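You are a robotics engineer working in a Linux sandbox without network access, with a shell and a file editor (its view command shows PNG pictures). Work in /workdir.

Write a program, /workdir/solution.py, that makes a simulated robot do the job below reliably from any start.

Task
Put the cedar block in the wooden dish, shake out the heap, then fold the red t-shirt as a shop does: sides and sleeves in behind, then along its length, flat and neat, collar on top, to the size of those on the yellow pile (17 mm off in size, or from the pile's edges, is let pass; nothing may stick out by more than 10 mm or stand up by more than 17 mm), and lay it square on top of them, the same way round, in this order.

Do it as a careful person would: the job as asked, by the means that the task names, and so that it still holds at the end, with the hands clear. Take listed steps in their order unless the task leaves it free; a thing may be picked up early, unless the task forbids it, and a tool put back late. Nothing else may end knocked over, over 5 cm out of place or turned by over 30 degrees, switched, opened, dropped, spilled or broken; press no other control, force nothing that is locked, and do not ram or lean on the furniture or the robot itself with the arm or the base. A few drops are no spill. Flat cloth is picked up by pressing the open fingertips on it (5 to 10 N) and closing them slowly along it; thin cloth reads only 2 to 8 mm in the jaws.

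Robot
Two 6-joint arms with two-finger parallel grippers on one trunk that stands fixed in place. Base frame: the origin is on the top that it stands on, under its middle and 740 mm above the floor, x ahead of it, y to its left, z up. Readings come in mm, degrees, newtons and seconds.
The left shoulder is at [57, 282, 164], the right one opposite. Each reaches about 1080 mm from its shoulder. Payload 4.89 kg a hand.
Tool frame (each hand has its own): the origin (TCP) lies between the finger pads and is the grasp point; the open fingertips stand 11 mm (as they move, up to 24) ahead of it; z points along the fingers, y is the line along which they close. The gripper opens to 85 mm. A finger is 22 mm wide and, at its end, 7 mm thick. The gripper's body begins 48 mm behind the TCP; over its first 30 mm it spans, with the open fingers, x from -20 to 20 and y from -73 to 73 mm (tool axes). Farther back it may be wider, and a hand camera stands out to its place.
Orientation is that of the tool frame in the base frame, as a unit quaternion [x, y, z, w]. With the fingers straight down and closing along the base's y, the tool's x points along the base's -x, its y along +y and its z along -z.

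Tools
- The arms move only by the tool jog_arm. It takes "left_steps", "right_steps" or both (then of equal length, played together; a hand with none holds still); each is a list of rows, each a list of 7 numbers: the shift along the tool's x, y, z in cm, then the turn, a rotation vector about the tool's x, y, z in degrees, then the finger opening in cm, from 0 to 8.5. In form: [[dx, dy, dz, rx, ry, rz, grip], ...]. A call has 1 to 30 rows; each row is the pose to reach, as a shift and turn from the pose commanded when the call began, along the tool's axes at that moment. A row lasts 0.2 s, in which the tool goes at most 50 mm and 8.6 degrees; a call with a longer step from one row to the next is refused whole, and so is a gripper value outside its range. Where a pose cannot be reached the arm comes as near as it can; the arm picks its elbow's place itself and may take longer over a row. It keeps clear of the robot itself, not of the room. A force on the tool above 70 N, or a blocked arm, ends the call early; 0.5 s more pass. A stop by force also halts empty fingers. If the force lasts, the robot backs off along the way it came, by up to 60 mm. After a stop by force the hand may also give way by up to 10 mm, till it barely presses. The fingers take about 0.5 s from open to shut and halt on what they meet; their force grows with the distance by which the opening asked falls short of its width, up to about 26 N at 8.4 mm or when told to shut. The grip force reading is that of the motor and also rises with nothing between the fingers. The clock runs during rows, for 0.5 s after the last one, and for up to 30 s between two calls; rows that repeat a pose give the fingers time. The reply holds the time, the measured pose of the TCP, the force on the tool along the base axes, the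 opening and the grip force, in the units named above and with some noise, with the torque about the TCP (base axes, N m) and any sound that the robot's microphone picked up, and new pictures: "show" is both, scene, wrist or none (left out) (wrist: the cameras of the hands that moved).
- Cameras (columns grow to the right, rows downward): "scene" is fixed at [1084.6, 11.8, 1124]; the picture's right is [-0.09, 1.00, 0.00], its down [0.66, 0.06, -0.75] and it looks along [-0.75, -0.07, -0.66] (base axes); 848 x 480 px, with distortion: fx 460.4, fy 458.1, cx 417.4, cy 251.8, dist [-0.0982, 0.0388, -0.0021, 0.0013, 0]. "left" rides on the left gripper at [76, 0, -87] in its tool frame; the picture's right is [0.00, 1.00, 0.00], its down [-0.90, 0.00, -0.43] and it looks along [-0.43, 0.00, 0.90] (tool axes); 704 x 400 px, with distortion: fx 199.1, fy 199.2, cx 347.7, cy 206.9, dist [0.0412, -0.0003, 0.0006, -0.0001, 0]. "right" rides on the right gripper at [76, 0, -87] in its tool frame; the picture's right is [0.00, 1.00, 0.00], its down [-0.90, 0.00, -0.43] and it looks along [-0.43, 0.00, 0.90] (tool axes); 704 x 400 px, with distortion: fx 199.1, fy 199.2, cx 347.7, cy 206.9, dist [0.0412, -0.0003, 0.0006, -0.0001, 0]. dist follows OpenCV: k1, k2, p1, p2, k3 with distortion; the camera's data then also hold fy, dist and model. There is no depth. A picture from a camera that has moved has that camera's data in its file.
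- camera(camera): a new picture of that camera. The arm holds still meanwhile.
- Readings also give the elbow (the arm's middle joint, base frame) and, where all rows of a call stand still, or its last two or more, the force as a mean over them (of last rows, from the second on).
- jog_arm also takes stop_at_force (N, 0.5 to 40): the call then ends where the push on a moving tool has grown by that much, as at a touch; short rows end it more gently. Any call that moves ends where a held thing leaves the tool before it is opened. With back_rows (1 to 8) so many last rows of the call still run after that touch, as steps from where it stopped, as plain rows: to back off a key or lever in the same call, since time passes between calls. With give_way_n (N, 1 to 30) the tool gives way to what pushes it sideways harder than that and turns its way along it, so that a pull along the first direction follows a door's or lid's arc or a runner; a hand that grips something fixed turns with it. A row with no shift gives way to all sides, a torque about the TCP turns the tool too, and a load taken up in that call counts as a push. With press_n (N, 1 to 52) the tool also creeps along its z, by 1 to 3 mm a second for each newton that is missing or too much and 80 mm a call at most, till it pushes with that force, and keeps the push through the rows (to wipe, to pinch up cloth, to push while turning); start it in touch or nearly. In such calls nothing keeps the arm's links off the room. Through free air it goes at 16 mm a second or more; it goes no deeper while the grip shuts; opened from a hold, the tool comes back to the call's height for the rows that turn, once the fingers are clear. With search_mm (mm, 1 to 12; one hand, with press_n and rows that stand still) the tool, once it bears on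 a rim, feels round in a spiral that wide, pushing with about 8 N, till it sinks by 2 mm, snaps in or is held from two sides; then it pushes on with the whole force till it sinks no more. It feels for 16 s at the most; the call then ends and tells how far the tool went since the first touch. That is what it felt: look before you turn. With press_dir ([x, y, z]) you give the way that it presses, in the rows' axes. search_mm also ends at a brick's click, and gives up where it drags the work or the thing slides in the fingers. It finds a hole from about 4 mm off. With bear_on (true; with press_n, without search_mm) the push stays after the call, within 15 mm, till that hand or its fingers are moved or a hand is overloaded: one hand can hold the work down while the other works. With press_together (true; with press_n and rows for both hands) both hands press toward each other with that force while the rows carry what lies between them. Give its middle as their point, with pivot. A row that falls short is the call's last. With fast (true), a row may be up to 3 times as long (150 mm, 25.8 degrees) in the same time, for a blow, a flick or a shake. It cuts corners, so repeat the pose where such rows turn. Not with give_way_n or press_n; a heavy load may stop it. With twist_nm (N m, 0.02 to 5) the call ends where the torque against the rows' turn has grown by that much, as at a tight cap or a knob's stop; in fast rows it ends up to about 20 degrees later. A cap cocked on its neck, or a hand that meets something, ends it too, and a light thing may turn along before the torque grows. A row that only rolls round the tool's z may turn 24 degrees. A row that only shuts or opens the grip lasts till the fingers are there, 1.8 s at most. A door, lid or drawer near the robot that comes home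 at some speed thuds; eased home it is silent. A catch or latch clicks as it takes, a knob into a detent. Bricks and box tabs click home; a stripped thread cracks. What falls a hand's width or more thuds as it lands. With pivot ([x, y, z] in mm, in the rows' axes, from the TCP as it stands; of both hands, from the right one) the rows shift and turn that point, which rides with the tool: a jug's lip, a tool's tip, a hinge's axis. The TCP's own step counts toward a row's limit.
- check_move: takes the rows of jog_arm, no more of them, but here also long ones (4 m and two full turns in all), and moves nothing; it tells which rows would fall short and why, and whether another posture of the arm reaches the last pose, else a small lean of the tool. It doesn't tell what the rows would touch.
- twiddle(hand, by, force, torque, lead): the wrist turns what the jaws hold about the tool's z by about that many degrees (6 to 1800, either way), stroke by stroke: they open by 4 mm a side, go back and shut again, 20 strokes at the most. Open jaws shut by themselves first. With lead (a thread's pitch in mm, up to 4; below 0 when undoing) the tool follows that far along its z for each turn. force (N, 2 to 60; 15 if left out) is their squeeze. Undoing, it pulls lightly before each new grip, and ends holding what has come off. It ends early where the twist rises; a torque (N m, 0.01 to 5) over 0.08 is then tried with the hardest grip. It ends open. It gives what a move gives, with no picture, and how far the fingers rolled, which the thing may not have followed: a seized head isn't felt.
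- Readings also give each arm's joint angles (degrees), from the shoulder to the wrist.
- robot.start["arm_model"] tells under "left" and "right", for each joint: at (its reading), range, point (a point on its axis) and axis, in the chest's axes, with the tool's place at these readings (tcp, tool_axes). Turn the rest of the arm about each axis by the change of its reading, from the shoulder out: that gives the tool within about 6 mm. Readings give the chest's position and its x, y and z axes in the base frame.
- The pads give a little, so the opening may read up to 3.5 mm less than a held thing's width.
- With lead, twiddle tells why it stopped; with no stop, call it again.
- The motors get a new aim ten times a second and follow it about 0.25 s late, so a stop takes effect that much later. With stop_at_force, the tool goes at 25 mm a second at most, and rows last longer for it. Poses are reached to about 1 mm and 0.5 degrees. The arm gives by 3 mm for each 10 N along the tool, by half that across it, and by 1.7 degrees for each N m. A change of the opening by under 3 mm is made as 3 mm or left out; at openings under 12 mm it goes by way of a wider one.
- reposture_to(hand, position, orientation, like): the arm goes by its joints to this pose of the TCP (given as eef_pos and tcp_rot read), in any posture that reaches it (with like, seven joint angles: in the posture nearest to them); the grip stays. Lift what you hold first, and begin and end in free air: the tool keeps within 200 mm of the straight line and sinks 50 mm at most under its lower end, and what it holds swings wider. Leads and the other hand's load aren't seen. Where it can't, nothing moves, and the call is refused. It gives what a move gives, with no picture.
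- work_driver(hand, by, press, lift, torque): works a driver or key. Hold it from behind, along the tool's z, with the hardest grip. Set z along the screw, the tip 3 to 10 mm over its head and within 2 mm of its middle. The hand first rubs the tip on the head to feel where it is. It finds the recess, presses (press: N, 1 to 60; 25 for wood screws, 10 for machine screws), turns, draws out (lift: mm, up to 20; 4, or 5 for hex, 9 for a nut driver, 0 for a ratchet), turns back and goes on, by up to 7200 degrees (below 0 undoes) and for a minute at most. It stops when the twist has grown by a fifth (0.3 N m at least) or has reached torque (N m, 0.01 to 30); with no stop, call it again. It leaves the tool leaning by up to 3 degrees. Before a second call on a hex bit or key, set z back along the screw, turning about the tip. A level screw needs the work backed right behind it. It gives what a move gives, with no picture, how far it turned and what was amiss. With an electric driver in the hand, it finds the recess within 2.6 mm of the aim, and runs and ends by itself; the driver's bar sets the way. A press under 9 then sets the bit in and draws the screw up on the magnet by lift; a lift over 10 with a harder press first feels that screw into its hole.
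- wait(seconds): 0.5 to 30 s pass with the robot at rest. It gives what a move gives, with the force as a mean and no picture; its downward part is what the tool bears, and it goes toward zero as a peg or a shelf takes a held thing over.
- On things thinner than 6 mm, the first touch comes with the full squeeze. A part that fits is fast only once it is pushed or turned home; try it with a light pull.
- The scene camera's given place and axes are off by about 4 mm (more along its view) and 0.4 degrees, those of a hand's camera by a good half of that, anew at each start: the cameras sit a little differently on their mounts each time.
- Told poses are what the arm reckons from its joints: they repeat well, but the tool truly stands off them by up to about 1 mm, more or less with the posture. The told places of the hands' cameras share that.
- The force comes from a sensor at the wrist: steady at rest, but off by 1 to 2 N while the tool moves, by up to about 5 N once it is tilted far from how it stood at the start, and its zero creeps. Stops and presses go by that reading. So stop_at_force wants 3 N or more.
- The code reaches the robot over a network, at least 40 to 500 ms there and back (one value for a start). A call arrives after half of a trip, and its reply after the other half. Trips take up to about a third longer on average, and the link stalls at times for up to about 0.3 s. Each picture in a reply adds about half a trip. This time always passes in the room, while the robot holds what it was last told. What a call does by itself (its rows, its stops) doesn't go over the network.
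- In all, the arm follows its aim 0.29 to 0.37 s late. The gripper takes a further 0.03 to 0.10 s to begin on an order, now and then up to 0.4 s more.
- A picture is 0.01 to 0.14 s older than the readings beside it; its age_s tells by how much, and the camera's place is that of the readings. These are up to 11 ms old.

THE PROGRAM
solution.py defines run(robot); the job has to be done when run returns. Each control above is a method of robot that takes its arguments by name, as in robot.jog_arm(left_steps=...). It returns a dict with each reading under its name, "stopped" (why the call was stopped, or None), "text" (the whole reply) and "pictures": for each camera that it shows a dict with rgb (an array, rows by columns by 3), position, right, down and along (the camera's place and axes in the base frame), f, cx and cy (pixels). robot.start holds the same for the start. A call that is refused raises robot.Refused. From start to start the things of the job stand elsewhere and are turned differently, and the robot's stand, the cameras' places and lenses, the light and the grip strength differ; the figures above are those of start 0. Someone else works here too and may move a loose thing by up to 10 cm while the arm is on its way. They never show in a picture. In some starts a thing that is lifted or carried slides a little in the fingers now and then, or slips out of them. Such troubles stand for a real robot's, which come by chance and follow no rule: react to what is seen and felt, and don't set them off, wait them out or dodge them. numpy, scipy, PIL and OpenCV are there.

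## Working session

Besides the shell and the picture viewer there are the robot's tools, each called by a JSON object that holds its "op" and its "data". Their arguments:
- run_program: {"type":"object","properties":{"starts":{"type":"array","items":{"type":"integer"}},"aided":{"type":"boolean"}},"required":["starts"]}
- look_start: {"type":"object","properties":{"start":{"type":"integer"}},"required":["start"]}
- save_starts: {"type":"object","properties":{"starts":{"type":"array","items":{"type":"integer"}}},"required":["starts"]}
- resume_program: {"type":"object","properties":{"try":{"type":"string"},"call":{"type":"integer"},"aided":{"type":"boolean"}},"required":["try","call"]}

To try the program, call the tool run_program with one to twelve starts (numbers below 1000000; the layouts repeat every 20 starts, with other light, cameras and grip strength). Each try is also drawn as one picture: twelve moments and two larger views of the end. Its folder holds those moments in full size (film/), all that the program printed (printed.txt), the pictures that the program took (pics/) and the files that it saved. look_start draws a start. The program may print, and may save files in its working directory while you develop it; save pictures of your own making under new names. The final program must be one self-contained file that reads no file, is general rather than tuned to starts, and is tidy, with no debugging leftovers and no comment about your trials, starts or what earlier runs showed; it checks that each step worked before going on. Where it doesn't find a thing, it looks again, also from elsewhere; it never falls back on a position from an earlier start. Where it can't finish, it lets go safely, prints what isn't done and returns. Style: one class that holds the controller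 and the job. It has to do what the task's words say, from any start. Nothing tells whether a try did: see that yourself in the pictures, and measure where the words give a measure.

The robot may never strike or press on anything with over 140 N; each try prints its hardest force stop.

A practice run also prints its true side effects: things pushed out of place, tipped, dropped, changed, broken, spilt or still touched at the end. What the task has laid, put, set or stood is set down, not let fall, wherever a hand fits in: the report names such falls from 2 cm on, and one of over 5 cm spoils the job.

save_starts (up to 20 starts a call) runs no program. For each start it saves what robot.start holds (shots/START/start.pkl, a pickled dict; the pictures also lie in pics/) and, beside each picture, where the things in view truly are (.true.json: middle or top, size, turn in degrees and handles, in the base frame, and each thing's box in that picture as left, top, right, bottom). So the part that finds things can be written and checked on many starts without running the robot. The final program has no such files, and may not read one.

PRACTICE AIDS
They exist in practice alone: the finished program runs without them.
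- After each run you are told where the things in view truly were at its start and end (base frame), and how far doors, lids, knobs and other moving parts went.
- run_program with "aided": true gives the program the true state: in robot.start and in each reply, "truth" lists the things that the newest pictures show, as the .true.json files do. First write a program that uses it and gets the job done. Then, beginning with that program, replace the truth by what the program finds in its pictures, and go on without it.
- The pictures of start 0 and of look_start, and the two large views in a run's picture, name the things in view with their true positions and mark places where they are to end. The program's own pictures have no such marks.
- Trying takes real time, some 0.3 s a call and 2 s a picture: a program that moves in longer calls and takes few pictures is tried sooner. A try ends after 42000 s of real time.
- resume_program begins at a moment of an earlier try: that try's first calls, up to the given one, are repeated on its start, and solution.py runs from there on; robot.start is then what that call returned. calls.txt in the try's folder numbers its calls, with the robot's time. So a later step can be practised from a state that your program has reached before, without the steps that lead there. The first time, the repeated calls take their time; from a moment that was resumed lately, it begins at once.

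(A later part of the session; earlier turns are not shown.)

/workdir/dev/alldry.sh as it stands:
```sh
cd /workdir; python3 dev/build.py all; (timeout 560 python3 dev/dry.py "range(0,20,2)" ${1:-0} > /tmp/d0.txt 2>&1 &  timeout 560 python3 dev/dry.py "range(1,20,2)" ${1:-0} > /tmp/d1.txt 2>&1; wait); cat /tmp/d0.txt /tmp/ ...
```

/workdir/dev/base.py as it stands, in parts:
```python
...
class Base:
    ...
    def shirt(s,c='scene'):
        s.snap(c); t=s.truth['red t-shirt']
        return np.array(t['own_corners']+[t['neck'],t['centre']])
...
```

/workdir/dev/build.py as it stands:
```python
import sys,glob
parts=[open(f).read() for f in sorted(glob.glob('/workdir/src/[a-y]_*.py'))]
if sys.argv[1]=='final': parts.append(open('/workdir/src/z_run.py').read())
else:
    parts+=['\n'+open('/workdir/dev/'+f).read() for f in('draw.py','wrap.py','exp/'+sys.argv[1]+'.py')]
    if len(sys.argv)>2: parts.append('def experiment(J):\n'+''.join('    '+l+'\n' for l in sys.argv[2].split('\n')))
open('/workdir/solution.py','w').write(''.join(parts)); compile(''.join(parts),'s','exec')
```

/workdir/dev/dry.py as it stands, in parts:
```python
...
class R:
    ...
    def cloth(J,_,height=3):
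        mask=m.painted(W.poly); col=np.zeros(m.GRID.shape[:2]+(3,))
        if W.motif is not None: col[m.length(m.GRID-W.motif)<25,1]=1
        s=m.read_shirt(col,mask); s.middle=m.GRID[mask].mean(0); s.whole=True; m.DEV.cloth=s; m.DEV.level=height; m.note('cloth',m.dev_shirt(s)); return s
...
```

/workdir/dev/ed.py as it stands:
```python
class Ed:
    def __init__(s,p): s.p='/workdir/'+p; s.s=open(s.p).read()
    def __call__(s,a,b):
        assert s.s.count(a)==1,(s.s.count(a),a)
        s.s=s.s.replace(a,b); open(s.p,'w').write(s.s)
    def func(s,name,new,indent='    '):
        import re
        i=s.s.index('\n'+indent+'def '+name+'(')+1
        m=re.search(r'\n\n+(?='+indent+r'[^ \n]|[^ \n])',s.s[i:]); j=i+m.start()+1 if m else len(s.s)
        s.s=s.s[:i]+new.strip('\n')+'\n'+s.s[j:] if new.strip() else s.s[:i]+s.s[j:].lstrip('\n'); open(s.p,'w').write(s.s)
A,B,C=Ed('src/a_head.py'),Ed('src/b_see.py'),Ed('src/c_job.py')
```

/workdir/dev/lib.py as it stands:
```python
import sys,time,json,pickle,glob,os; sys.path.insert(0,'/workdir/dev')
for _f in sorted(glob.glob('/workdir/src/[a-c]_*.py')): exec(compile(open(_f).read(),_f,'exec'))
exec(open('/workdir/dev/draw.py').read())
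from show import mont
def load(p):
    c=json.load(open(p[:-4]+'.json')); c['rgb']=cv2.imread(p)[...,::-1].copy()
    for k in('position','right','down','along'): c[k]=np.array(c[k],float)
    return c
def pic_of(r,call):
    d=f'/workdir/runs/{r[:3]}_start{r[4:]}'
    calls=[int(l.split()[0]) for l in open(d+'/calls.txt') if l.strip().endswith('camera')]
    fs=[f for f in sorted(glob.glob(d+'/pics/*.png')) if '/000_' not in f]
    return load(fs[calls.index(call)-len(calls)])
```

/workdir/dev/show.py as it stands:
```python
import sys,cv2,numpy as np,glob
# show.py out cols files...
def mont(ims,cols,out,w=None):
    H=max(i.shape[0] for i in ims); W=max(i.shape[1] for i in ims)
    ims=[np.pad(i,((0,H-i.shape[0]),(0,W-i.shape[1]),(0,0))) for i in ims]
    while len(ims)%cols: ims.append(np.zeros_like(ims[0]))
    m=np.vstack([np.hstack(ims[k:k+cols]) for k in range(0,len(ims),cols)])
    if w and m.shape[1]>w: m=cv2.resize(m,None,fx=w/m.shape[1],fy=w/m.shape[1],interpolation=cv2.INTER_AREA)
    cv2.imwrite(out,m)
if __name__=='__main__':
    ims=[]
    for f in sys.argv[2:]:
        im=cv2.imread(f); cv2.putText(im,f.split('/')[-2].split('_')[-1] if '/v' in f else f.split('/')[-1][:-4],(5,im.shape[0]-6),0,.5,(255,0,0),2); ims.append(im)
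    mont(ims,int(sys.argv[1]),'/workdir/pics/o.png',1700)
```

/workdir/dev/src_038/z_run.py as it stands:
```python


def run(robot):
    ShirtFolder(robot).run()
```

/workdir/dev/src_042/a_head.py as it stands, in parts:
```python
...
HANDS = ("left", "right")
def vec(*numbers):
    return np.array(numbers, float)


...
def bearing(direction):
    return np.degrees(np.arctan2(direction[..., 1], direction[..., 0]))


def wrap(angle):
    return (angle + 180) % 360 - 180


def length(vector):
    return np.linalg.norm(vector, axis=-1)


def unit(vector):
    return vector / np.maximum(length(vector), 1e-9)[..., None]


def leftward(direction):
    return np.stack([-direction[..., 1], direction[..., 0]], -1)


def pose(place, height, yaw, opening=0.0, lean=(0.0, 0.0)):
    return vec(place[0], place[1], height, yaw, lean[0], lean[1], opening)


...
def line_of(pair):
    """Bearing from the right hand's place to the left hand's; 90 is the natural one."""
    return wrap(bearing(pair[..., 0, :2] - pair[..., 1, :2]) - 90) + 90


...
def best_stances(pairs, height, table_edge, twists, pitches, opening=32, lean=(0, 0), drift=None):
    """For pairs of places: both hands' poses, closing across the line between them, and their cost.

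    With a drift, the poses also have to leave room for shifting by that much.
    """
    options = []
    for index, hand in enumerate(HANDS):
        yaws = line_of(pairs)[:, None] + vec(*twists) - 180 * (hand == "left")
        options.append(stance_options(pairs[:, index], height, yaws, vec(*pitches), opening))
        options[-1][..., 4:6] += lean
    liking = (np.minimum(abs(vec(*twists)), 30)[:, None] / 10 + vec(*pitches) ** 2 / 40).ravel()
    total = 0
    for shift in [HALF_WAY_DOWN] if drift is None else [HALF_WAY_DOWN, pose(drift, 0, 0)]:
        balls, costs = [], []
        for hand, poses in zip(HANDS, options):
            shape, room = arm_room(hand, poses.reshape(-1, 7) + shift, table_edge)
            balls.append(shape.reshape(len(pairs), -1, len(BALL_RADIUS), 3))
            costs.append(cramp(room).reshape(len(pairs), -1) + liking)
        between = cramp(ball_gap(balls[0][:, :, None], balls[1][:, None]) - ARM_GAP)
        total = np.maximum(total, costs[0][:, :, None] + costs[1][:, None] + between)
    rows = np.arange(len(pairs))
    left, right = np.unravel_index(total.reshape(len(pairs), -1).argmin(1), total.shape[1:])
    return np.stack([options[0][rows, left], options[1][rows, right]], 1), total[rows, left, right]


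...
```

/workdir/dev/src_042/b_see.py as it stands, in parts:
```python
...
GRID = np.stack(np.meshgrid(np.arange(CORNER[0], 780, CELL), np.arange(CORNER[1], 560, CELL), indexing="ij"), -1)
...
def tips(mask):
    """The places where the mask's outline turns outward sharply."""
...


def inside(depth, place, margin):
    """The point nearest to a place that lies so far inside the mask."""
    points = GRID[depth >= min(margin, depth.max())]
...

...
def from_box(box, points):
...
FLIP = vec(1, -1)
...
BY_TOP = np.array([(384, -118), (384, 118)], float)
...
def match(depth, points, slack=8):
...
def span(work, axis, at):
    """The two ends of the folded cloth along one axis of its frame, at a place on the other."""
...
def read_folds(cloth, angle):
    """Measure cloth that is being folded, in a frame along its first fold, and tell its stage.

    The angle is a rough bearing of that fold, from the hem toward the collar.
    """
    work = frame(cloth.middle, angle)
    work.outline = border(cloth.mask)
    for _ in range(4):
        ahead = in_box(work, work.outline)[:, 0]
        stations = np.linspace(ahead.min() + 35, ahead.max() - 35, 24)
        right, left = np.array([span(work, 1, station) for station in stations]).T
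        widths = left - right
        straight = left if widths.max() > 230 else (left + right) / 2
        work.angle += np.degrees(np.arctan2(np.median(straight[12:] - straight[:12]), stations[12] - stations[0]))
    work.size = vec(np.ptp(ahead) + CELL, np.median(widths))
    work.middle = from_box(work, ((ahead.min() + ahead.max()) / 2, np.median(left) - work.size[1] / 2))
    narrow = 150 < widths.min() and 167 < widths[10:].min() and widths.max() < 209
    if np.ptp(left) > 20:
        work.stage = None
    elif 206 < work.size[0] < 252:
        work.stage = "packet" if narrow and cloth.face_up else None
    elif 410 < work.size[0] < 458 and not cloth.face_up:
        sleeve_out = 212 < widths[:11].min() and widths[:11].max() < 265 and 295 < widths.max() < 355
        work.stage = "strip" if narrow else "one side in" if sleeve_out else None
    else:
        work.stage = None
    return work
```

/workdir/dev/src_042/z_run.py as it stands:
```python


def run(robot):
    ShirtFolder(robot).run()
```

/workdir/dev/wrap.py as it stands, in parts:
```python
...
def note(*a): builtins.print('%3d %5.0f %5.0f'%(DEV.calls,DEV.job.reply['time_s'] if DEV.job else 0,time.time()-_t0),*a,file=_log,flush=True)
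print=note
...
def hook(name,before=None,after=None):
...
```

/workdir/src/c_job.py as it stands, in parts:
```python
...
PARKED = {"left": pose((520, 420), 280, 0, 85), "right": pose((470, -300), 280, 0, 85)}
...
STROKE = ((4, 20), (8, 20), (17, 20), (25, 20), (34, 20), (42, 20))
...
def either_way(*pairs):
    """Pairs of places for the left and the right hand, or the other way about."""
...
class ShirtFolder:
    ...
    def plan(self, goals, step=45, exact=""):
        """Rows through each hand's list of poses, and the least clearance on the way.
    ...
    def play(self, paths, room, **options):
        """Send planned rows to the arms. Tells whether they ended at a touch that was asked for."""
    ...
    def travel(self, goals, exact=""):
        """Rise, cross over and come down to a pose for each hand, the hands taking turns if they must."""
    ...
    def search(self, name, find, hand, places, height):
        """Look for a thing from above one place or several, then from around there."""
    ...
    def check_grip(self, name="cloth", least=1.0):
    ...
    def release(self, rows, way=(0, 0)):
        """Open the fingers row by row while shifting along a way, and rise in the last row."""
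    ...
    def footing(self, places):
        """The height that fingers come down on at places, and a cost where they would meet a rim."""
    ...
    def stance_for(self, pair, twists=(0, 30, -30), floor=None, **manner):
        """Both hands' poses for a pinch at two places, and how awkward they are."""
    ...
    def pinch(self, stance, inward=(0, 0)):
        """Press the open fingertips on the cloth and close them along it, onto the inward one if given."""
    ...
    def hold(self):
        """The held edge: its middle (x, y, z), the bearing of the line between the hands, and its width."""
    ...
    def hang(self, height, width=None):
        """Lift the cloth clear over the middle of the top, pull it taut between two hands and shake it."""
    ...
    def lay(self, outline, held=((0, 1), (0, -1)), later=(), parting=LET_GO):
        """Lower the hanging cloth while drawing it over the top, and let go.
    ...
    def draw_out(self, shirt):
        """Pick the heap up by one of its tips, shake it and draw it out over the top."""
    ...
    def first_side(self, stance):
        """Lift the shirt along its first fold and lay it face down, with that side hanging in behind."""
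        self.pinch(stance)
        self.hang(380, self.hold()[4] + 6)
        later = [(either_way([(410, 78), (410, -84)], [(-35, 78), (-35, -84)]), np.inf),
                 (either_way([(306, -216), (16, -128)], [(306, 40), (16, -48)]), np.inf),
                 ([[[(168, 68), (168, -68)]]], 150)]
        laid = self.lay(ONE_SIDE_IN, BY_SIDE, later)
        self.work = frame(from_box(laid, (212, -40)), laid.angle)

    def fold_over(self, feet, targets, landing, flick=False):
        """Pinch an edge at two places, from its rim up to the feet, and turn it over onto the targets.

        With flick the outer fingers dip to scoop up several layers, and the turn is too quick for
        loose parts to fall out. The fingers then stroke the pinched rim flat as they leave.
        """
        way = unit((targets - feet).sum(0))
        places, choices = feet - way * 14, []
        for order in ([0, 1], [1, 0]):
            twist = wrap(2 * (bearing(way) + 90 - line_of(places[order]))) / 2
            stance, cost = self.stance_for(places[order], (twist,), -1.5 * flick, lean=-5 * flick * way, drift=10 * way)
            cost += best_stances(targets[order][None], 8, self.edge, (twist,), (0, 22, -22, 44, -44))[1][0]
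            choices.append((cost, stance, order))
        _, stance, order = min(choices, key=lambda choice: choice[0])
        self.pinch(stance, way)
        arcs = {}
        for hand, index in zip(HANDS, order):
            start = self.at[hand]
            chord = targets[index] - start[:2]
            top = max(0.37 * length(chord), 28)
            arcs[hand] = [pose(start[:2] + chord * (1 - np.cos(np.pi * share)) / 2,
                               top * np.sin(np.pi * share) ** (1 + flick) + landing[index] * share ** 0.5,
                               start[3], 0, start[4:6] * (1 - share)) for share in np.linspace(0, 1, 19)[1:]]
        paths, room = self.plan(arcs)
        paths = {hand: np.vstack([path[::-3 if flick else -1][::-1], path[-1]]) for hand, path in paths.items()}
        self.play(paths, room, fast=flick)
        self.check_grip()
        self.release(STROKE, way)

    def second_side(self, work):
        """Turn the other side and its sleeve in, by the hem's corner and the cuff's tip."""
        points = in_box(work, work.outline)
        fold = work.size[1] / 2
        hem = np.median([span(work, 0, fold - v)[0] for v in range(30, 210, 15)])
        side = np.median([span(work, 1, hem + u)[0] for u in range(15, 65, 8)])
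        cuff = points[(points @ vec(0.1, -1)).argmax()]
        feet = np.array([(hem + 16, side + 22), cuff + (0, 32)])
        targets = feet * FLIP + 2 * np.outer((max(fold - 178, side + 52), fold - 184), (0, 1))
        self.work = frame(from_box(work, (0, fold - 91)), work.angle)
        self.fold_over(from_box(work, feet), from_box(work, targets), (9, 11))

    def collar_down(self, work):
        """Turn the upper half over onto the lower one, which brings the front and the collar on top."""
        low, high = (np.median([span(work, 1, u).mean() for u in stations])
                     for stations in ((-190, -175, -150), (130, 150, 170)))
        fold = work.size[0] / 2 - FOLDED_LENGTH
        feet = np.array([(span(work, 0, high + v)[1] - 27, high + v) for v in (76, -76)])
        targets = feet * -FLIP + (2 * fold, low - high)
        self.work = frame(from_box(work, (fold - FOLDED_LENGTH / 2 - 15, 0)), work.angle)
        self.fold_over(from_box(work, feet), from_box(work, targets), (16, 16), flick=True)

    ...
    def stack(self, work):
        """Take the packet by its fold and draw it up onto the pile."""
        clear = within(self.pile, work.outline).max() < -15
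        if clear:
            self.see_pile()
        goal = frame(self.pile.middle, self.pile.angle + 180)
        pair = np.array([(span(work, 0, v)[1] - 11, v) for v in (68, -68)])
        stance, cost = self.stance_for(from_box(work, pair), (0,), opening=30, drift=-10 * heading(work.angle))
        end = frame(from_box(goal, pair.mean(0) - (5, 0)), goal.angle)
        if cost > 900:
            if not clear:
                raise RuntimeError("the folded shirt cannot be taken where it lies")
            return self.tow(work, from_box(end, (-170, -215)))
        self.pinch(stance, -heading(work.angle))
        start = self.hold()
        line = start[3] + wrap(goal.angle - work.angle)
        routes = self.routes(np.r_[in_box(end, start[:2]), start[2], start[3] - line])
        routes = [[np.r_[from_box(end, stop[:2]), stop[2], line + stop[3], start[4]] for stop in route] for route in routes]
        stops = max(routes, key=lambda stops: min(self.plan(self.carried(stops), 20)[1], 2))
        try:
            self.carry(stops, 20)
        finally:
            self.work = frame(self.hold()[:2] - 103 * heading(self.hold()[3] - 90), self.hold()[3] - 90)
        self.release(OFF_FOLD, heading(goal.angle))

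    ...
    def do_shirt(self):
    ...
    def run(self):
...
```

View /workdir/pics/o.png

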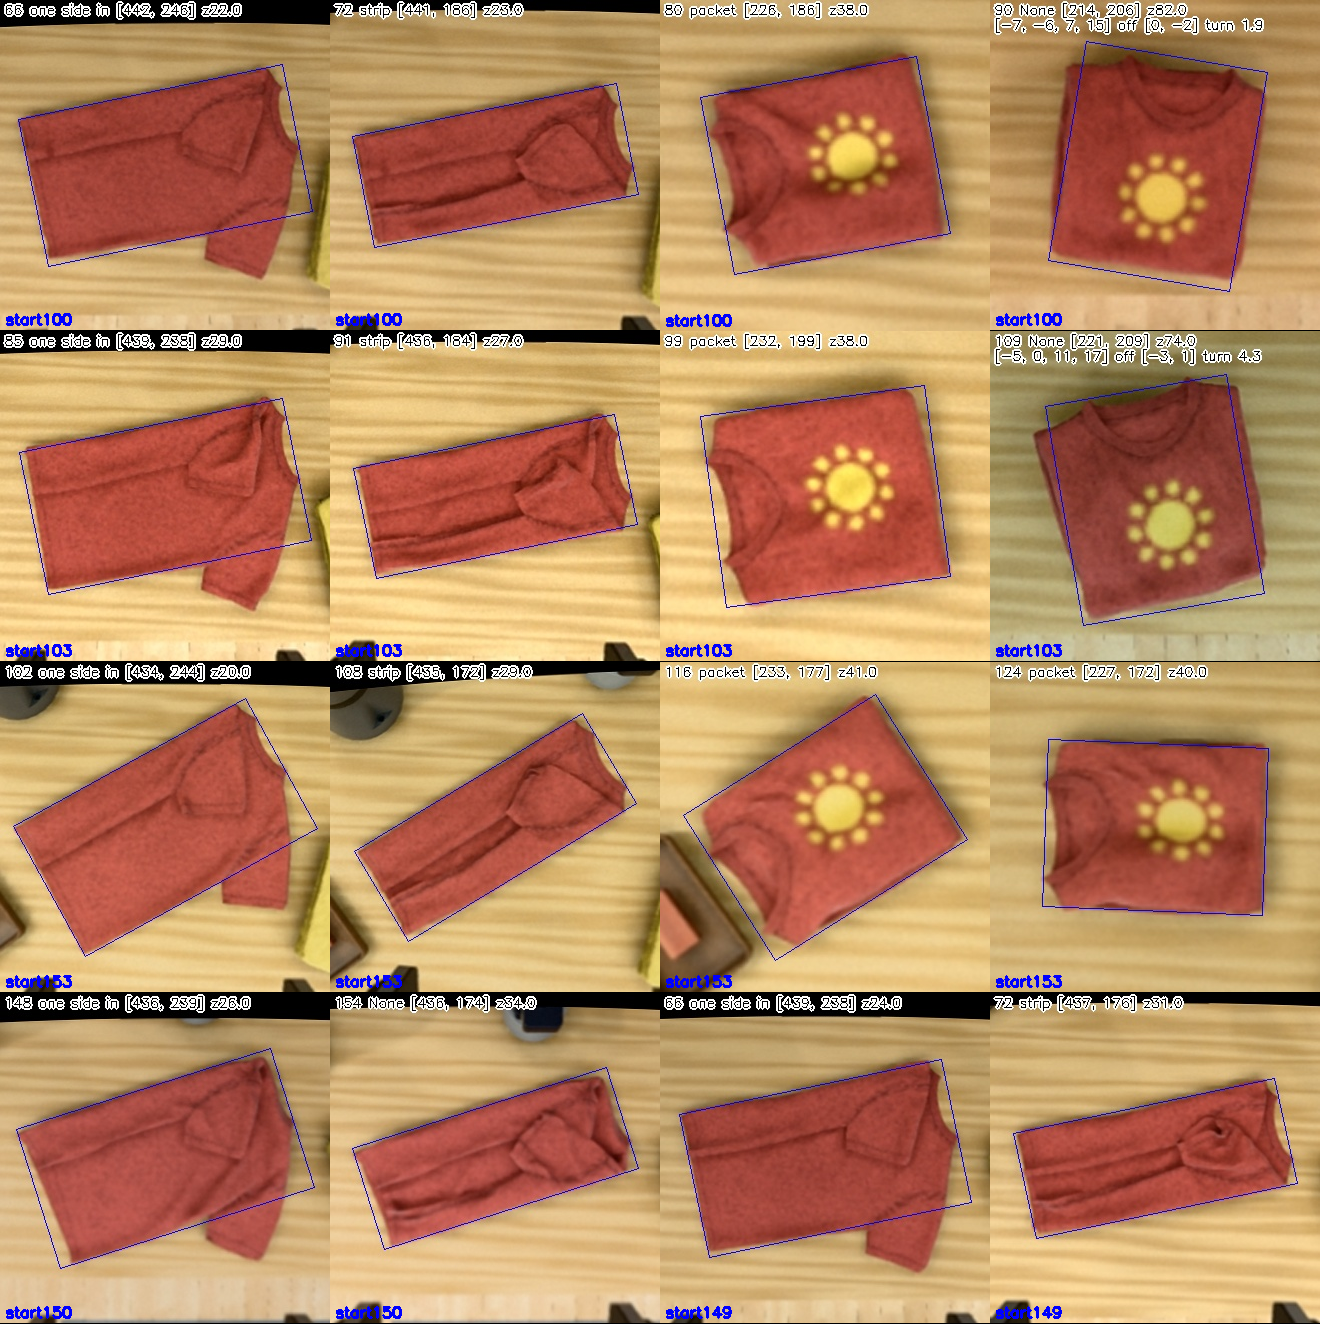

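```bash
cd /workdir && python3 - <<'E'
exec(open('/workdir/dev/ed.py').read())
C('(max(fold - 178, side + 52), fold - 184)','(max(fold - 182, side + 50), fold - 189)')
C('from_box(work, targets), (9, 11))','from_box(work, targets), (9, 12))')
C('either_way([(410, 78), (410, -84)], [(-35, 78), (-35, -84)])','either_way([(404, 96), (404, -70)], [(-35, 86), (-35, -74)])')
C('pair.mean(0) - (5, 0)','pair.mean(0) - (8, 0)')
B('150 < widths.min() and 167 < widths[10:].min()','150 < widths.min() and 165 < widths[10:-2].min()')
C.func('fold_over','''
    def fold_over(self, work, options, landing, flick=False):
        """Pinch an edge at two places, from its rim up to two feet, and turn it over onto two targets.

        The options are (feet, targets) in the work's frame, the best first. With flick the outer fingers
        dip to scoop up several layers, and the turn is too quick for loose parts to fall out. The fingers
        then stroke the pinched rim flat as they leave.
        """
        choices = []
        for count, option in enumerate(options):
            for order in ([0, 1], [1, 0]):
                feet, targets = from_box(work, option)[:, order]
                way = unit((targets - feet).sum(0))
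                twist = wrap(2 * (bearing(way) + 90 - line_of(feet))) / 2
                stance, cost = self.stance_for(feet - way * 14, (twist,), -1.5 * flick, lean=-5 * flick * way, drift=10 * way)
                cost += best_stances(targets[None], 8, self.edge, (twist,), (0, 22, -22, 44, -44))[1][0]
                choices.append((cost + 400 * bool(count), stance, way, targets, vec(*landing)[order]))
        _, stance, way, targets, landing = min(choices, key=lambda choice: choice[0])
        self.pinch(stance, way)
        arcs = {}
        for hand, target, height in zip(HANDS, targets, landing):
            start = self.at[hand]
            chord = target - start[:2]
            top = max(0.37 * length(chord), 28)
            arcs[hand] = [pose(start[:2] + chord * (1 - np.cos(np.pi * share)) / 2,
                               top * np.sin(np.pi * share) ** (1 + flick) + height * share ** 0.5,
                               start[3], 0, start[4:6] * (1 - share)) for share in np.linspace(0, 1, 19)[1:]]
        paths, room = self.plan(arcs)
        paths = {hand: np.vstack([path[::-3 if flick else -1][::-1], path[-1]]) for hand, path in paths.items()}
        self.play(paths, room, fast=flick)
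        self.check_grip()
        self.release(STROKE, way)
''')
C('self.fold_over(from_box(work, feet), from_box(work, targets), (9, 12))','self.fold_over(work, [(feet, targets)], (9, 12))')
C('''        feet = np.array([(span(work, 0, high + v)[1] - 27, high + v) for v in (76, -76)])
        targets = feet * -FLIP + (2 * fold, low - high)
''','''        options = []
        for sides in ((76, -76), (52, -80), (80, -52)):
            feet = np.array([(span(work, 0, high + 76 * np.sign(v))[1] - 27, high + v) for v in sides])
            options.append((feet, feet * -FLIP + (2 * fold, low - high)))
''')
C('self.fold_over(from_box(work, feet), from_box(work, targets), (16, 16), flick=True)','self.fold_over(work, options, (16, 16), flick=True)')
E
python3 dev/stat.py 042; cat dev/stat.py
```

```text
042_140  d(.39)d o(.87)U | Sn 60:top.42 hem.80 ov.85 w33 UP | Hf 70:top.75 hem.79 ov.85 w21 dn | Tf 79:top.24 hem.89 ov.81 w19 UP | Hf 88:top.80 hem.91 ov.94 w8 dn | Sf 100:top.93 hem.86 ov.94 w20 UP | Tn 110:top.89 hem.98 ov.95 w19 UP | f 120:one side in o4.8/4.8 d(.33)d o(.47)d o
042_141  d(.52)d o(.75)U | Tn 56:top.90 hem.95 ov.97 w13 UP | f 66:one side in o4.4/5.2
042_143  d(.52)d o(.77)U | Tn 56:top.86 hem.98 ov.92 w13 UP | f 66:one side in o4.1/5.2
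042_145  d(.50)d o(.78)U | Tn 56:top.72 hem.98 ov.95 w16 UP | f 66:one side in o4.8/5.2
042_146  d(.36)d d(.47)d o(.80)d d(.38)d o(.69)d o(.82)d | Sn 107:top.84 hem.67 ov.87 w42 dn | Tf 117:top.54 hem.97 ov.90 w26 UP | Sf 128:top.60 hem.90 ov.89 w21 dn | Sf 138:top.56 hem.84 ov.91 w22 UP | Sf 148:top.79 hem.94 ov.91 w22 dn | Sf 158:top.81 hem.97 ov.92 w17 UP | f 167:one side in o4.1/4.3
042_147  d(.43)d o(.75)U o(.84)d | Sf 66:top.68 hem.94 ov.93 w21 UP | Sf 76:top.83 hem.91 ov.94 w14 dn | Sf 86:top.72 hem.96 ov.92 w17 UP | Tn 96:top.66 hem.97 ov.95 w16 UP | f 106:one side in o4.4/4.4
042_149  d(.53)d o(.77)U | Tn 56:top.91 hem.98 ov.95 w13 UP | f 66:one side in o5.2/4.4
042_150  d(.41)d o(.44)d o(.77)d | Hn 65:top.19 hem.90 ov.81 w36 dn | Hn 74:top.45 hem.81 ov.84 w44 dn | Sf 86:top.35 hem.95 ov.88 w23 UP | Sf 96:top.90 hem.96 ov.91 w15 dn | Sf 106:top.72 hem.95 ov.90 w13 UP | Tn 116:top.55 hem.81 ov.89 w20 UP o(.75)d | Tf 138:top.73 hem.92 ov.93 w15 UP | f 148:one side in o4.4/2.8 d(.39)d o(.65)d o
042_153  d(.36)d o(.48)d o(.95)d | Sf 82:top.89 hem.98 ov.94 w15 UP | Tn 92:top.87 hem.99 ov.96 w13 UP | f 102:one side in o4.3/4.3 d(.36)d o(.46)U o(.41)d o(.51)d o(.50)d o
042_154 
042_155  d(.47)d o(.88)d | Sf 57:top.92 hem.97 ov.95 w15 UP | Tn 67:top.84 hem.93 ov.93 w15 UP | f 77:one side in o4.5/2.5
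042_159  d(.47)d o(.71)U o(.93)d | Sf 66:top.88 hem.96 ov.94 w13 UP | Tn 76:top.77 hem.95 ov.93 w12 UP | f 86:one side in o4.5/4.8
# per lay: kind, flip, result
exec(open('/workdir/dev/lib.py').read())
import re
def see(r,c):
    p=pic_of(r,c); colour,seen=plan_view(p,3)
    m=patches(ndimage.binary_closing(is_red(colour)&seen&(GRID[...,0]<650),iterations=2),9000)[0]; return read_shirt(colour,m)
rows=[]
for d in sorted(sum([glob.glob(f'/workdir/runs/{n}_start*') for n in sys.argv[1:]],[])):
    r=d.split('/')[-1].replace('start',''); ev=[]; last=None; step=None
    for l in open(d+'/log.txt'):
        m=re.match(r'\s*(\d+)\s+\d+\s+\d+ (.*)',l)
        if not m: continue
        c,t=int(m[1]),m[2]
        if t.startswith('cloth'):
            last=(c,t.split(' {')[0][6:])
            if ev and ev[-1]['step']!='first_side': ev[-1]['after']=last
        elif t.startswith('=='): step=t[3:].strip()
        elif t.startswith('pinched') and step in('relay','open_up','draw_out','first_side'):
            P=np.array([[float(x) for x in q.split(',')[:2]] for q in re.findall(r'[lr]\[([^\]]*)\]',t)]); ev.append(dict(step=step,before=last,P=P,o=re.findall(r'o=([\d.]+)',t),after=None))
        elif t.startswith('work') and ev and ev[-1]['step']=='first_side' and not ev[-1]['after']: ev[-1]['after']=(c,t[5:16])
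    s=''
    for e in ev:
        k=e['step'][0]
        if k=='r':
            sh=see(r,e['before'][0]); k='T' if length(e['P'].mean(0)-placed(sh.fit,(384,0)))<100 else 'H' if length(e['P'].mean(0)-placed(sh.fit,(14,0)))<100 else 'S'
            if e['after']: k+='f' if ('UP' in e['before'][1])!=('UP' in e['after'][1]) else 'n'
        if k in'do': s+=' '+k+('' if not e['after'] else '(%s)'%e['after'][1].split()[2][3:]+e['after'][1].split()[4][0]); continue
        s+=' | %s %s'%(k,e['after'] and '%d:%s'%(e['after'][0],e['after'][1].replace('0.','.').replace(' whole','')))
        if k=='f': s+=' o'+'/'.join(e['o'])
    print(r,s,flush=True)
```

```bash
cd /workdir && python3 dev/show.py 5 $(ls runs/042_start153/v*.jpg | tail -6) $(ls runs/042_start140/v*.jpg | tail -3) $(ls runs/042_start150/v*.jpg | tail -3) $(ls runs/042_start146/v*.jpg | head -8); awk '/does not lie flat/{f=1} f' runs/042_start153/log.txt | grep 'pinched\|hung' | cut -c1-170
```

```text
150   416  4355 pinched l[520, 570, 280, 0, 0, 0] o=85.2 F[0, -2, 0] r[516, 68, 42, 0, 0, 0] o=6.8 F[0, 2, 13]
152   422  4437 hung [450, -130, 490, 90, 0] l[520, 570, 280, 0, 0, 0] o=85.2 F[0, 0, 0] r[450, -130, 490, 0, 0, 0] o=5.9 F[1, 1, 0]
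160   447  4634 pinched l[100, -106, 0, 2, 0, 0] o=3.7 F[0, -2, 8] r[402, -94, 0, 182, 0, 0] o=4.0 F[1, 0, 11]
163   457  4774 hung [450, -101, 469, 90, 341] l[451, 69, 469, -90, 0, 0] o=2.8 F[1, -2, 0] r[450, -272, 469, 90, 0, 0] o=3.1 F[0, 1, 0]
171   488  5033 pinched l[110, -158, 0, -34, 0, 0] o=4.7 F[0, -1, 10] r[324, -174, 0, 176, 0, 0] o=4.3 F[0, 0, 6]
174   498  5153 hung [449, -100, 470, 90, 231] l[449, 16, 470, -120, 0, 0] o=4.3 F[0, -1, 0] r[449, -215, 470, 90, 0, 0] o=2.5 F[1, 1, 0]
183   531  5400 pinched l[118, 70, 0, -30, 10, -6] o=6.5 F[-1, -3, 12] r[350, -66, 0, 150, 0, 0] o=4.3 F[0, 2, 6]
186   541  5552 hung [450, -100, 470, 90, 320] l[450, 60, 470, -90, 0, 0] o=4.0 F[0, -2, 0] r[450, -260, 470, 90, 0, 0] o=2.8 F[1, 2, 1]
194   574  5819 pinched l[98, -172, 0, -26, 0, 0] o=6.5 F[-1, -2, 9] r[382, -152, 0, 154, -11, 5] o=4.0 F[0, 0, 6]
197   584  5961 hung [449, -100, 470, 90, 309] l[448, 55, 470, -120, 0, 0] o=4.3 F[1, -2, 0] r[450, -254, 470, 60, 0, 0] o=3.7 F[1, 2, 1]
205   615  6220 pinched l[74, -156, 0, -30, 0, 0] o=5.3 F[0, 0, 6] r[344, -158, 0, 150, -10, 6] o=4.3 F[0, -2, 10]
208   626  6329 hung [449, -100, 470, 90, 335] l[449, 68, 470, -120, 0, 0] o=4.3 F[1, -2, 0] r[448, -267, 470, 60, 0, 0] o=4.0 F[1, 1, 0]
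```

View /workdir/pics/o.png

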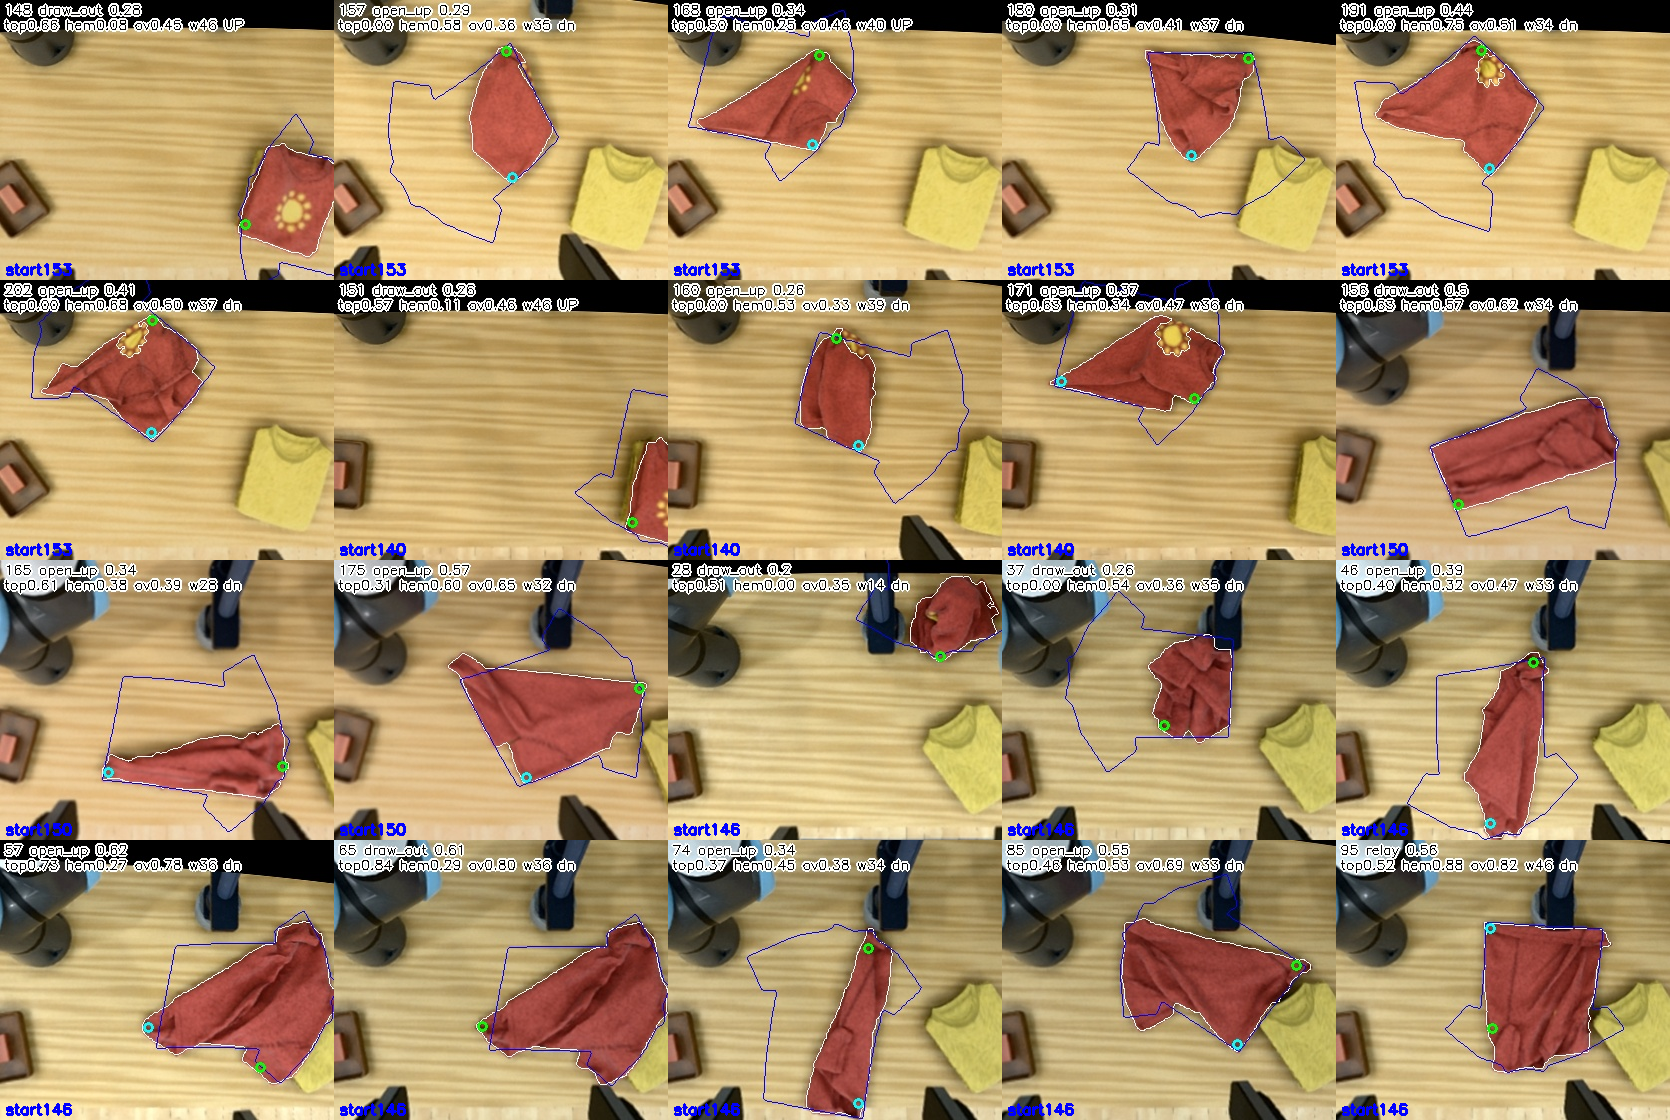

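```bash
cd /workdir && cat > /tmp/t2.py <<'E'
import re,glob,numpy as np
res={}
for d in sorted(glob.glob('/workdir/runs/0[234]*_start*')):
    try: L=open(d+'/log.txt').read().split('\n')
    except: continue
    ev=[];step=None;last=None
    for l in L:
        m=re.match(r'\s*(\d+)\s+\d+\s+\d+ (.*)',l)
        if not m: continue
        t=m[2]; P=lambda:np.array([[float(x) for x in q.split(',')[:2]] for q in re.findall(r'[lr]\[([^\]]*)\]',t)])
        if t.startswith('=='): step=t[3:].strip()
        elif t.startswith('cloth'):
            m=re.search(r"top([\d.]+) hem([\d.]+) ov([\d.]+)",t)
            if m:
                last=m.groups()
                if ev: ev[-1]['after']=last
        elif t.startswith('pinched'): ev.append(dict(step=step,P=P(),before=last,o=[float(x) for x in re.findall(r'o=([\d.]+)',t)]))
        elif t.startswith('release') and ev: ev[-1]['E']=P()[[float(x)<20 for x in re.findall(r'o=([\d.]+)',t)]]
    for a,b,c,n in zip(ev,ev[1:],ev[2:],ev[3:]+[{'step':'?'}]):
        if b['step']==c['step']=='open_up' and 'after' in c and 'E' in a and len(b.get('E',[]))==2:
            far=np.linalg.norm(b['P'][:,None]-a['E'],axis=2).min(1).argmax()
            took=np.linalg.norm(b['E'][:,None]-c['P'],axis=2).min(1).argmin()
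            res.setdefault('new' if far==took else 'old',[]).append((d[14:],c['before'][2],c['after'],n['step']))
for k,v in res.items():
    print(k)
    for x in v: print('  ',*x)
E
python3 /tmp/t2.py
```

```text
Traceback (most recent call last):
  File "/tmp/t2.py", line 18, in <module>
    elif t.startswith('release') and ev: ev[-1]['E']=P()[[float(x)<20 for x in re.findall(r'o=([\d.]+)',t)]]
                                                     ~~~^^^^^^^^^^^^^^^^^^^^^^^^^^^^^^^^^^^^^^^^^^^^^^^^^^^^
IndexError: boolean index did not match indexed array along axis 0; size of axis is 0 but size of corresponding boolean axis is 2
```

```bash
cd /workdir && sed -i "s/elif t.startswith('release') and ev:/elif t.startswith('release') and ev and len(P())==2:/" /tmp/t2.py && python3 /tmp/t2.py
```

```text
old
   028_start0 0.65 ('0.79', '0.94', '0.94') relay
   028_start1 0.37 ('0.46', '0.97', '0.90') relay
   028_start1 0.60 ('0.17', '0.69', '0.55') draw_out
   028_start6 0.64 ('0.81', '0.78', '0.92') relay
   036_start110 0.47 ('0.27', '0.96', '0.86') relay
   036_start110 0.84 ('0.64', '0.65', '0.76') open_up
   036_start110 0.76 ('0.00', '0.93', '0.66') relay
   036_start114 0.38 ('0.84', '0.40', '0.78') relay
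   038_start127 0.72 ('0.10', '0.66', '0.55') open_up
   038_start127 0.55 ('0.14', '0.46', '0.54') open_up
   038_start127 0.54 ('0.00', '0.58', '0.47') open_up
   042_start146 0.69 ('0.52', '0.88', '0.82') relay
   042_start147 0.75 ('0.15', '0.91', '0.84') relay
   042_start153 0.46 ('0.00', '0.65', '0.41') open_up
   042_start153 0.41 ('0.00', '0.75', '0.51') open_up
   042_start153 0.51 ('0.00', '0.68', '0.50') open_up
new
   028_start0 0.72 ('0.66', '0.87', '0.84') relay
   036_start105 0.88 ('0.75', '0.38', '0.78') relay
   038_start102 0.45 ('0.70', '0.83', '0.91') relay
   038_start104 0.54 ('0.96', '0.89', '0.92') relay
   038_start108 0.72 ('0.93', '0.85', '0.93') relay
   038_start111 0.64 ('0.89', '0.97', '0.96') relay
   038_start118 0.69 ('0.90', '0.96', '0.97') relay
   038_start127 0.47 ('0.72', '0.73', '0.86') relay
   042_start150 0.44 ('0.14', '0.91', '0.77') relay
   042_start153 0.48 ('0.85', '0.96', '0.95') relay
   042_start159 0.71 ('0.93', '0.96', '0.93') relay
```

```bash
cd /workdir && python3 - <<'E'
exec(open('/workdir/dev/ed.py').read())
C.func('open_up','''
    def open_up(self, shirt):
        """Take cloth that shows no known edge by an end that was held last and the tip farthest from there.

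        A tip that hung lowest is a true corner of the shirt, so the newer of two ends is liked better.
        """
        corners = np.vstack([tips(shirt.mask), shirt.middle])
        ends = [corners[length(corners - end).argmin()] for end in self.ends]
        if len(ends) == 1:
            far = corners[length(corners - ends[0]).argmax()]
        else:
            far = corners[abs((corners - ends[0]) @ leftward(unit(self.ends[1] - self.ends[0]))).argmax()]
        choices = []
        for age, end in enumerate(ends):
            for inset in (0, 25, 50):
                pair = [inside(shirt.depth, place, 12) for place in (far, end + inset * unit(far - end))]
                bias = 200 * age + 10 * max(220 - length(end - far), 0) + 6 * inset
                for order in (1, -1):
                    stance, cost = self.stance_for(pair[::order])
                    choices.append((cost + bias, stance, order))
        cost, stance, order = min(choices, key=lambda choice: choice[0])
        if cost > 900:
            return self.draw_out(shirt)
        self.pinch(stance)
        self.ends = []
        self.hang(470)
        half = self.hold()[4] / 2
        deep = np.clip(560 - half, 330, 430)
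        self.lay(np.array([(0, half + 20), (deep, 150), (deep, -150), (0, -half - 20)]))
        self.ends = self.ends[::order]
''')
C('(BY_TOP, shirt.top > 0.7 and shirt.overlap > 0.72, (0, 140))','(BY_TOP, shirt.top > (0.58 if shirt.overlap > 0.9 else 0.7) and shirt.overlap > 0.72, (0, 140))')
C('''        cloth.depth = cloth.depth - self.footing(GRID)[1]
''','''        floors, rims = self.footing(GRID)
        cloth.depth = cloth.depth - rims - 16 * (floors > 0)
''')
C('''        for count in range(18):
            try:''','''        for count in range(20):
            if self.reply["time_s"] > PATIENCE:
                break
            try:''')
C('''FOLDED_LENGTH = 245
''','''FOLDED_LENGTH = 245
# No new attempt is begun after so many seconds.
PATIENCE = 2200
''')
E
sed -n '/== open_up/,/setback/p' runs/042_start146/log.txt | sed -n 1,16p | cut -c1-200; sh dev/alldry.sh 3 | grep -v '\[\] \[ done'
```

```text
 37    70   764 == open_up
 37    70   764 == draw_out
 39    81  1044 pinched l[520, 570, 280, 0, 0, 0] o=84.8 F[0, 0, 0] r[226, -132, 0, 0, 0, 0] o=3.6 F[0, 2, 11]
 41    88  1164 hung [340, -130, 490, 90, 0] l[520, 570, 280, 0, 0, 0] o=84.8 F[0, 0, 0] r[340, -130, 490, 0, 0, 0] o=2.8 F[0, 0, 0]
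 41    88  1165 lay at [71, -38, 72]
 43    97  1344 release l[520, 570, 280, 0, 0, 0] o=84.8 F[0, -1, 0] r[71, -38, 7, 0, 30, -22] o=2.8 F[3, 0, 6]
 46   102  1395 cloth top0.40 hem0.32 ov0.47 w33 dn whole {'lies_open': 0.39, 'top_z': 43, 'own_corners': [[509, -117, -28], [352, -208, 2], [83, -40, 21], [398, -175, 6]], 'neck': [145, -135, 2]}
 46   102  1395 == open_up
 49   116  1664 pinched l[76, -48, 0, -15, 23, -6] o=4.3 F[0, 4, 16] r[462, -150, 0, 165, 0, 0] o=3.6 F[0, 1, 7]
 52   126  1885 hung [340, -99, 469, 89, 445] l[342, 124, 469, -90, 0, 0] o=3.6 F[0, -1, 0] r[337, -321, 469, 90, 0, 0] o=3.6 F[0, 1, 0]
 52   126  1886 lay at [154, 32, 120]
 54   136  2102 release l[43, 225, 7, -59, 10, -24] o=3.6 F[2, 0, 1] r[265, -161, 7, 121, 0, 0] o=3.6 F[0, 1, 0]
 57   142  2137 cloth top0.73 hem0.27 ov0.78 w36 dn whole {'lies_open': 0.62, 'top_z': 56, 'own_corners': [[324, -134, 2], [264, 1, 11], [46, 220, 8], [414, 147, 8]], 'neck': [195, 262, 42]}
 57   142  2137 == open_up
 59   155  2328 setback: the cloth is not in the right hand
 74   202  2851 == open_up
4 ok 305 7	    [oh0U HnU SnU TnU] [take draw open rela rela rela rela firs seco coll stac] [[200 -213 114] [294 -155 96]] [-6.2] [ setback: the arms have no room for a move  done]
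12 ok 284 8	    [oh0d Hnd SfU TnU] [take draw open rela rela rela rela firs seco coll stac] [[153 -62 90] [282 -143 102]] [-12.5] [ setback: the arms have no room for a move  done]
14 ok 234 5	    [ot180d TfU] [take draw open rela firs seco coll stac] [[118 -62 90] [212 -109 108]] [-0.2] [ done]
5 ok 268 5	    [oh270U HnU TnU] [take draw open rela rela firs seco coll stac tow stac] [[153 -62 90] [282 -143 102]] [-4.1] [ done]
15 ok 525 14	    [ot0U Tfd SfU TnU oh180U Hfd TfU] [take draw open rela rela rela firs seco coll stac tow stac draw open rela rela rela firs seco coll stac tow stac] [[95 -85 78] [200 -213 114]] [-8.0
19 ok 512 11	    [oh90d HfU SnU TnU oF270U TnU] [take draw open rela rela rela firs seco coll stac tow stac draw open rela firs seco coll stac tow stac] [[95 -62 72] [188 -249 114]] [] [ setback: the 
```

```bash
cd /workdir && for k in 4 12 15 19; do echo == $k; grep -B6 -A1 setback /tmp/dry$k/log.txt | cut -c1-230; done
```

```text
== 4
 56   120     3    tight 2 40 [568, -178, 42, -210, 16, 0] [450, 26, 42, -30, -16, 2] 2.8 [[3], [147]]
 56   120     3    tight 3 40 [568, -178, 56, -210, 16, 2] [450, 26, 56, -30, -14, 0] 0.2 [[0], [151]]
 56   120     3    tight 4 40 [568, -178, 70, -210, 16, 6] [450, 26, 70, -30, -10, 0] -6.2 [[-6], [154]]
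 56   120     3    tight 5 40 [573, -174, 82, -206, 16, 8] [442, 21, 82, -26, -6, 0] 8.3 [[8], [144]]
 56   120     3    tight 6 40 [577, -170, 94, -202, 16, 6] [435, 16, 94, -22, -2, 0] 25.4 [[27], [137]]
 56   120     3   room -6.2 {'left': [[568, -178, 14, -210, 10, -6, 0], [450, 21, 440, -60, 0, 0, 0]], 'right': [[450, 26, 14, -30, -22, 8, 0], [450, -221, 440, 120, 0, 0, 0]]}
 56   120     3 setback: the arms have no room for a move
 57   120     3 release l[568, -178, 10, -210, 8, -2] o=3.0 F[0, 0, 0] r[450, 26, 10, -30, -21, 12] o=3.0 F[0, 0, 0]
== 12
 44    81     3    tight 49 60 [341, -326, 131, -221, 0, 0] [170, -147, 139, -19, -32, 32] 2.6 [[59], [5]]
 44    81     3    tight 50 60 [338, -341, 128, -226, 0, 0] [165, -147, 132, -20, -32, 32] -4.8 [[49], [7]]
 44    81     3    tight 51 60 [334, -356, 125, -230, 0, 0] [160, -148, 125, -20, -32, 32] -12.5 [[30], [1]]
 44    81     3    tight 52 60 [334, -356, 110, -230, 0, 0] [160, -148, 110, -20, -32, 30] -3.0 [[30], [-1]]
 44    81     3    tight 53 60 [334, -356, 96, -230, 0, 0] [160, -148, 96, -20, -32, 26] 3.9 [[30], [4]]
 44    81     3   room -12.5 {'left': [[516, 405, 277, -5, 8, 0, 32], [334, -356, 22, -230, 0, 0, 32]], 'right': [[409, -121, 463, 0, 8, 0, 32], [160, -148, 22, -20, -23, 8, 32]]}
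 44    81     3 setback: the arms have no room for a move
 46    82     4 cloth top0.58 hem0.76 ov0.84 w52 dn
== 15
112   260     6 route [279, -35, 0, 189, 136] [[265, 7, 45, 183], [245, 69, 85, 174], [211, 176, 105, 158], [254, 254, 105, 133], [286, 250, 105, 110], [322, 209, 120, 94], [352, 208, 136, 95], [390, 210, 112, 96], [419, 213, 74, 
114   270     6 release l[418, 282, 54, -83, 0, 0] o=3.0 F[0, 0, 0] r[434, 147, 54, 97, 0, 0] o=3.0 F[0, 0, 0]
117   275     6 cloth top0.62 hem0.11 ov0.40 w43 UP
117   275     6 work packet UP {'middle': [319, 198], 'angle': 5.7, 'size': [229, 187]} R [-94, -92, -93, -93, -93, -93, -94, -94] L [93, 93, 93, 94, 94, 94, 94, 94] ONPILE [-10, 14, 2, 2] off [-12, 0] turn -2.3 None
122   289     6 cloth top0.62 hem0.11 ov0.40 w43 UP
122   289     6 work packet UP {'middle': [319, 198], 'angle': 5.7, 'size': [229, 187]} R [-94, -92, -93, -93, -93, -93, -94, -94] L [93, 93, 93, 94, 94, 94, 94, 94] ONPILE [-10, 14, 2, 2] off [-12, 0] turn -2.3 None
123   289     6 setback: the shirt does not lie square on the pile
125   291     6 cloth top0.62 hem0.11 ov0.40 w43 UP
--
155   374    10    tight 82 87 [354, -292, 52, -212, 8, -8] [78, -118, 52, -2, 40, -16] -2.5 [[66], [-2]]
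155   374    10    tight 83 87 [354, -292, 44, -212, 8, -8] [78, -118, 44, -2, 36, -12] -7.6 [[66], [-8]]
155   374    10    tight 84 87 [354, -292, 37, -212, 8, -8] [78, -118, 37, -2, 32, -8] -8.0 [[66], [-8]]
155   374    10    tight 85 87 [354, -292, 30, -212, 9, -7] [78, -118, 30, -2, 28, -5] -3.6 [[68], [-4]]
155   374    10    tight 86 87 [354, -292, 22, -212, 10, -6] [78, -118, 22, -2, 24, -1] 7.4 [[70], [7]]
155   374    10   room -8.0 {'left': [[516, 405, 277, -5, 0, -8, 32], [354, -292, 22, -212, 10, -6, 32]], 'right': [[310, -120, 470, 0, 16, 8, 85], [78, -118, 22, -2, 24, -1, 32]]}
155   374    10 setback: the arms have no room for a move
157   375    10 cloth top1.00 hem1.00 ov0.98 w1 dn
== 19
114   270     6 route [342, -122, 0, 174, 136] [[329, -79, 45, 171], [309, -17, 85, 165], [275, 92, 105, 156], [319, 170, 105, 131], [351, 164, 105, 108], [386, 123, 120, 92], [416, 122, 136, 93], [454, 123, 112, 94], [483, 126, 7
116   280     6 release l[484, 194, 54, -85, 0, 0] o=3.0 F[0, 0, 0] r[496, 59, 54, 95, 0, 0] o=3.0 F[0, 0, 0]
119   285     6 cloth top0.61 hem0.11 ov0.41 w44 UP
119   285     6 work packet UP {'middle': [385, 117], 'angle': 3.8, 'size': [231, 187]} R [-93, -93, -94, -94, -93, -93, -94, -94] L [94, 94, 93, 93, 93, 94, 92, 93] ONPILE [-7, 14, 9, 0] off [-11, 4] turn -3.2 None
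124   298     6 cloth top0.61 hem0.11 ov0.41 w44 UP
124   298     6 work packet UP {'middle': [385, 117], 'angle': 3.8, 'size': [231, 187]} R [-93, -93, -94, -94, -93, -93, -94, -94] L [94, 94, 93, 93, 93, 94, 92, 93] ONPILE [-7, 14, 9, 0] off [-11, 4] turn -3.2 None
125   298     6 setback: the shirt does not lie square on the pile
127   300     6 cloth top0.61 hem0.11 ov0.41 w44 UP
```

```bash
cd /workdir && cat > dev/exp/twice.py <<'E'
class Stop(Exception): pass
def _time(J):
    if J.reply['time_s']>640: raise Stop('time')
hook('see_shirt',before=_time)
def experiment(J):
    J.run()
    if J.reply['time_s']<400:
        note('AGAIN'); J.do_shirt(); J.travel(PARKED)
E
python3 dev/build.py twice
```

```text
(no output)
```

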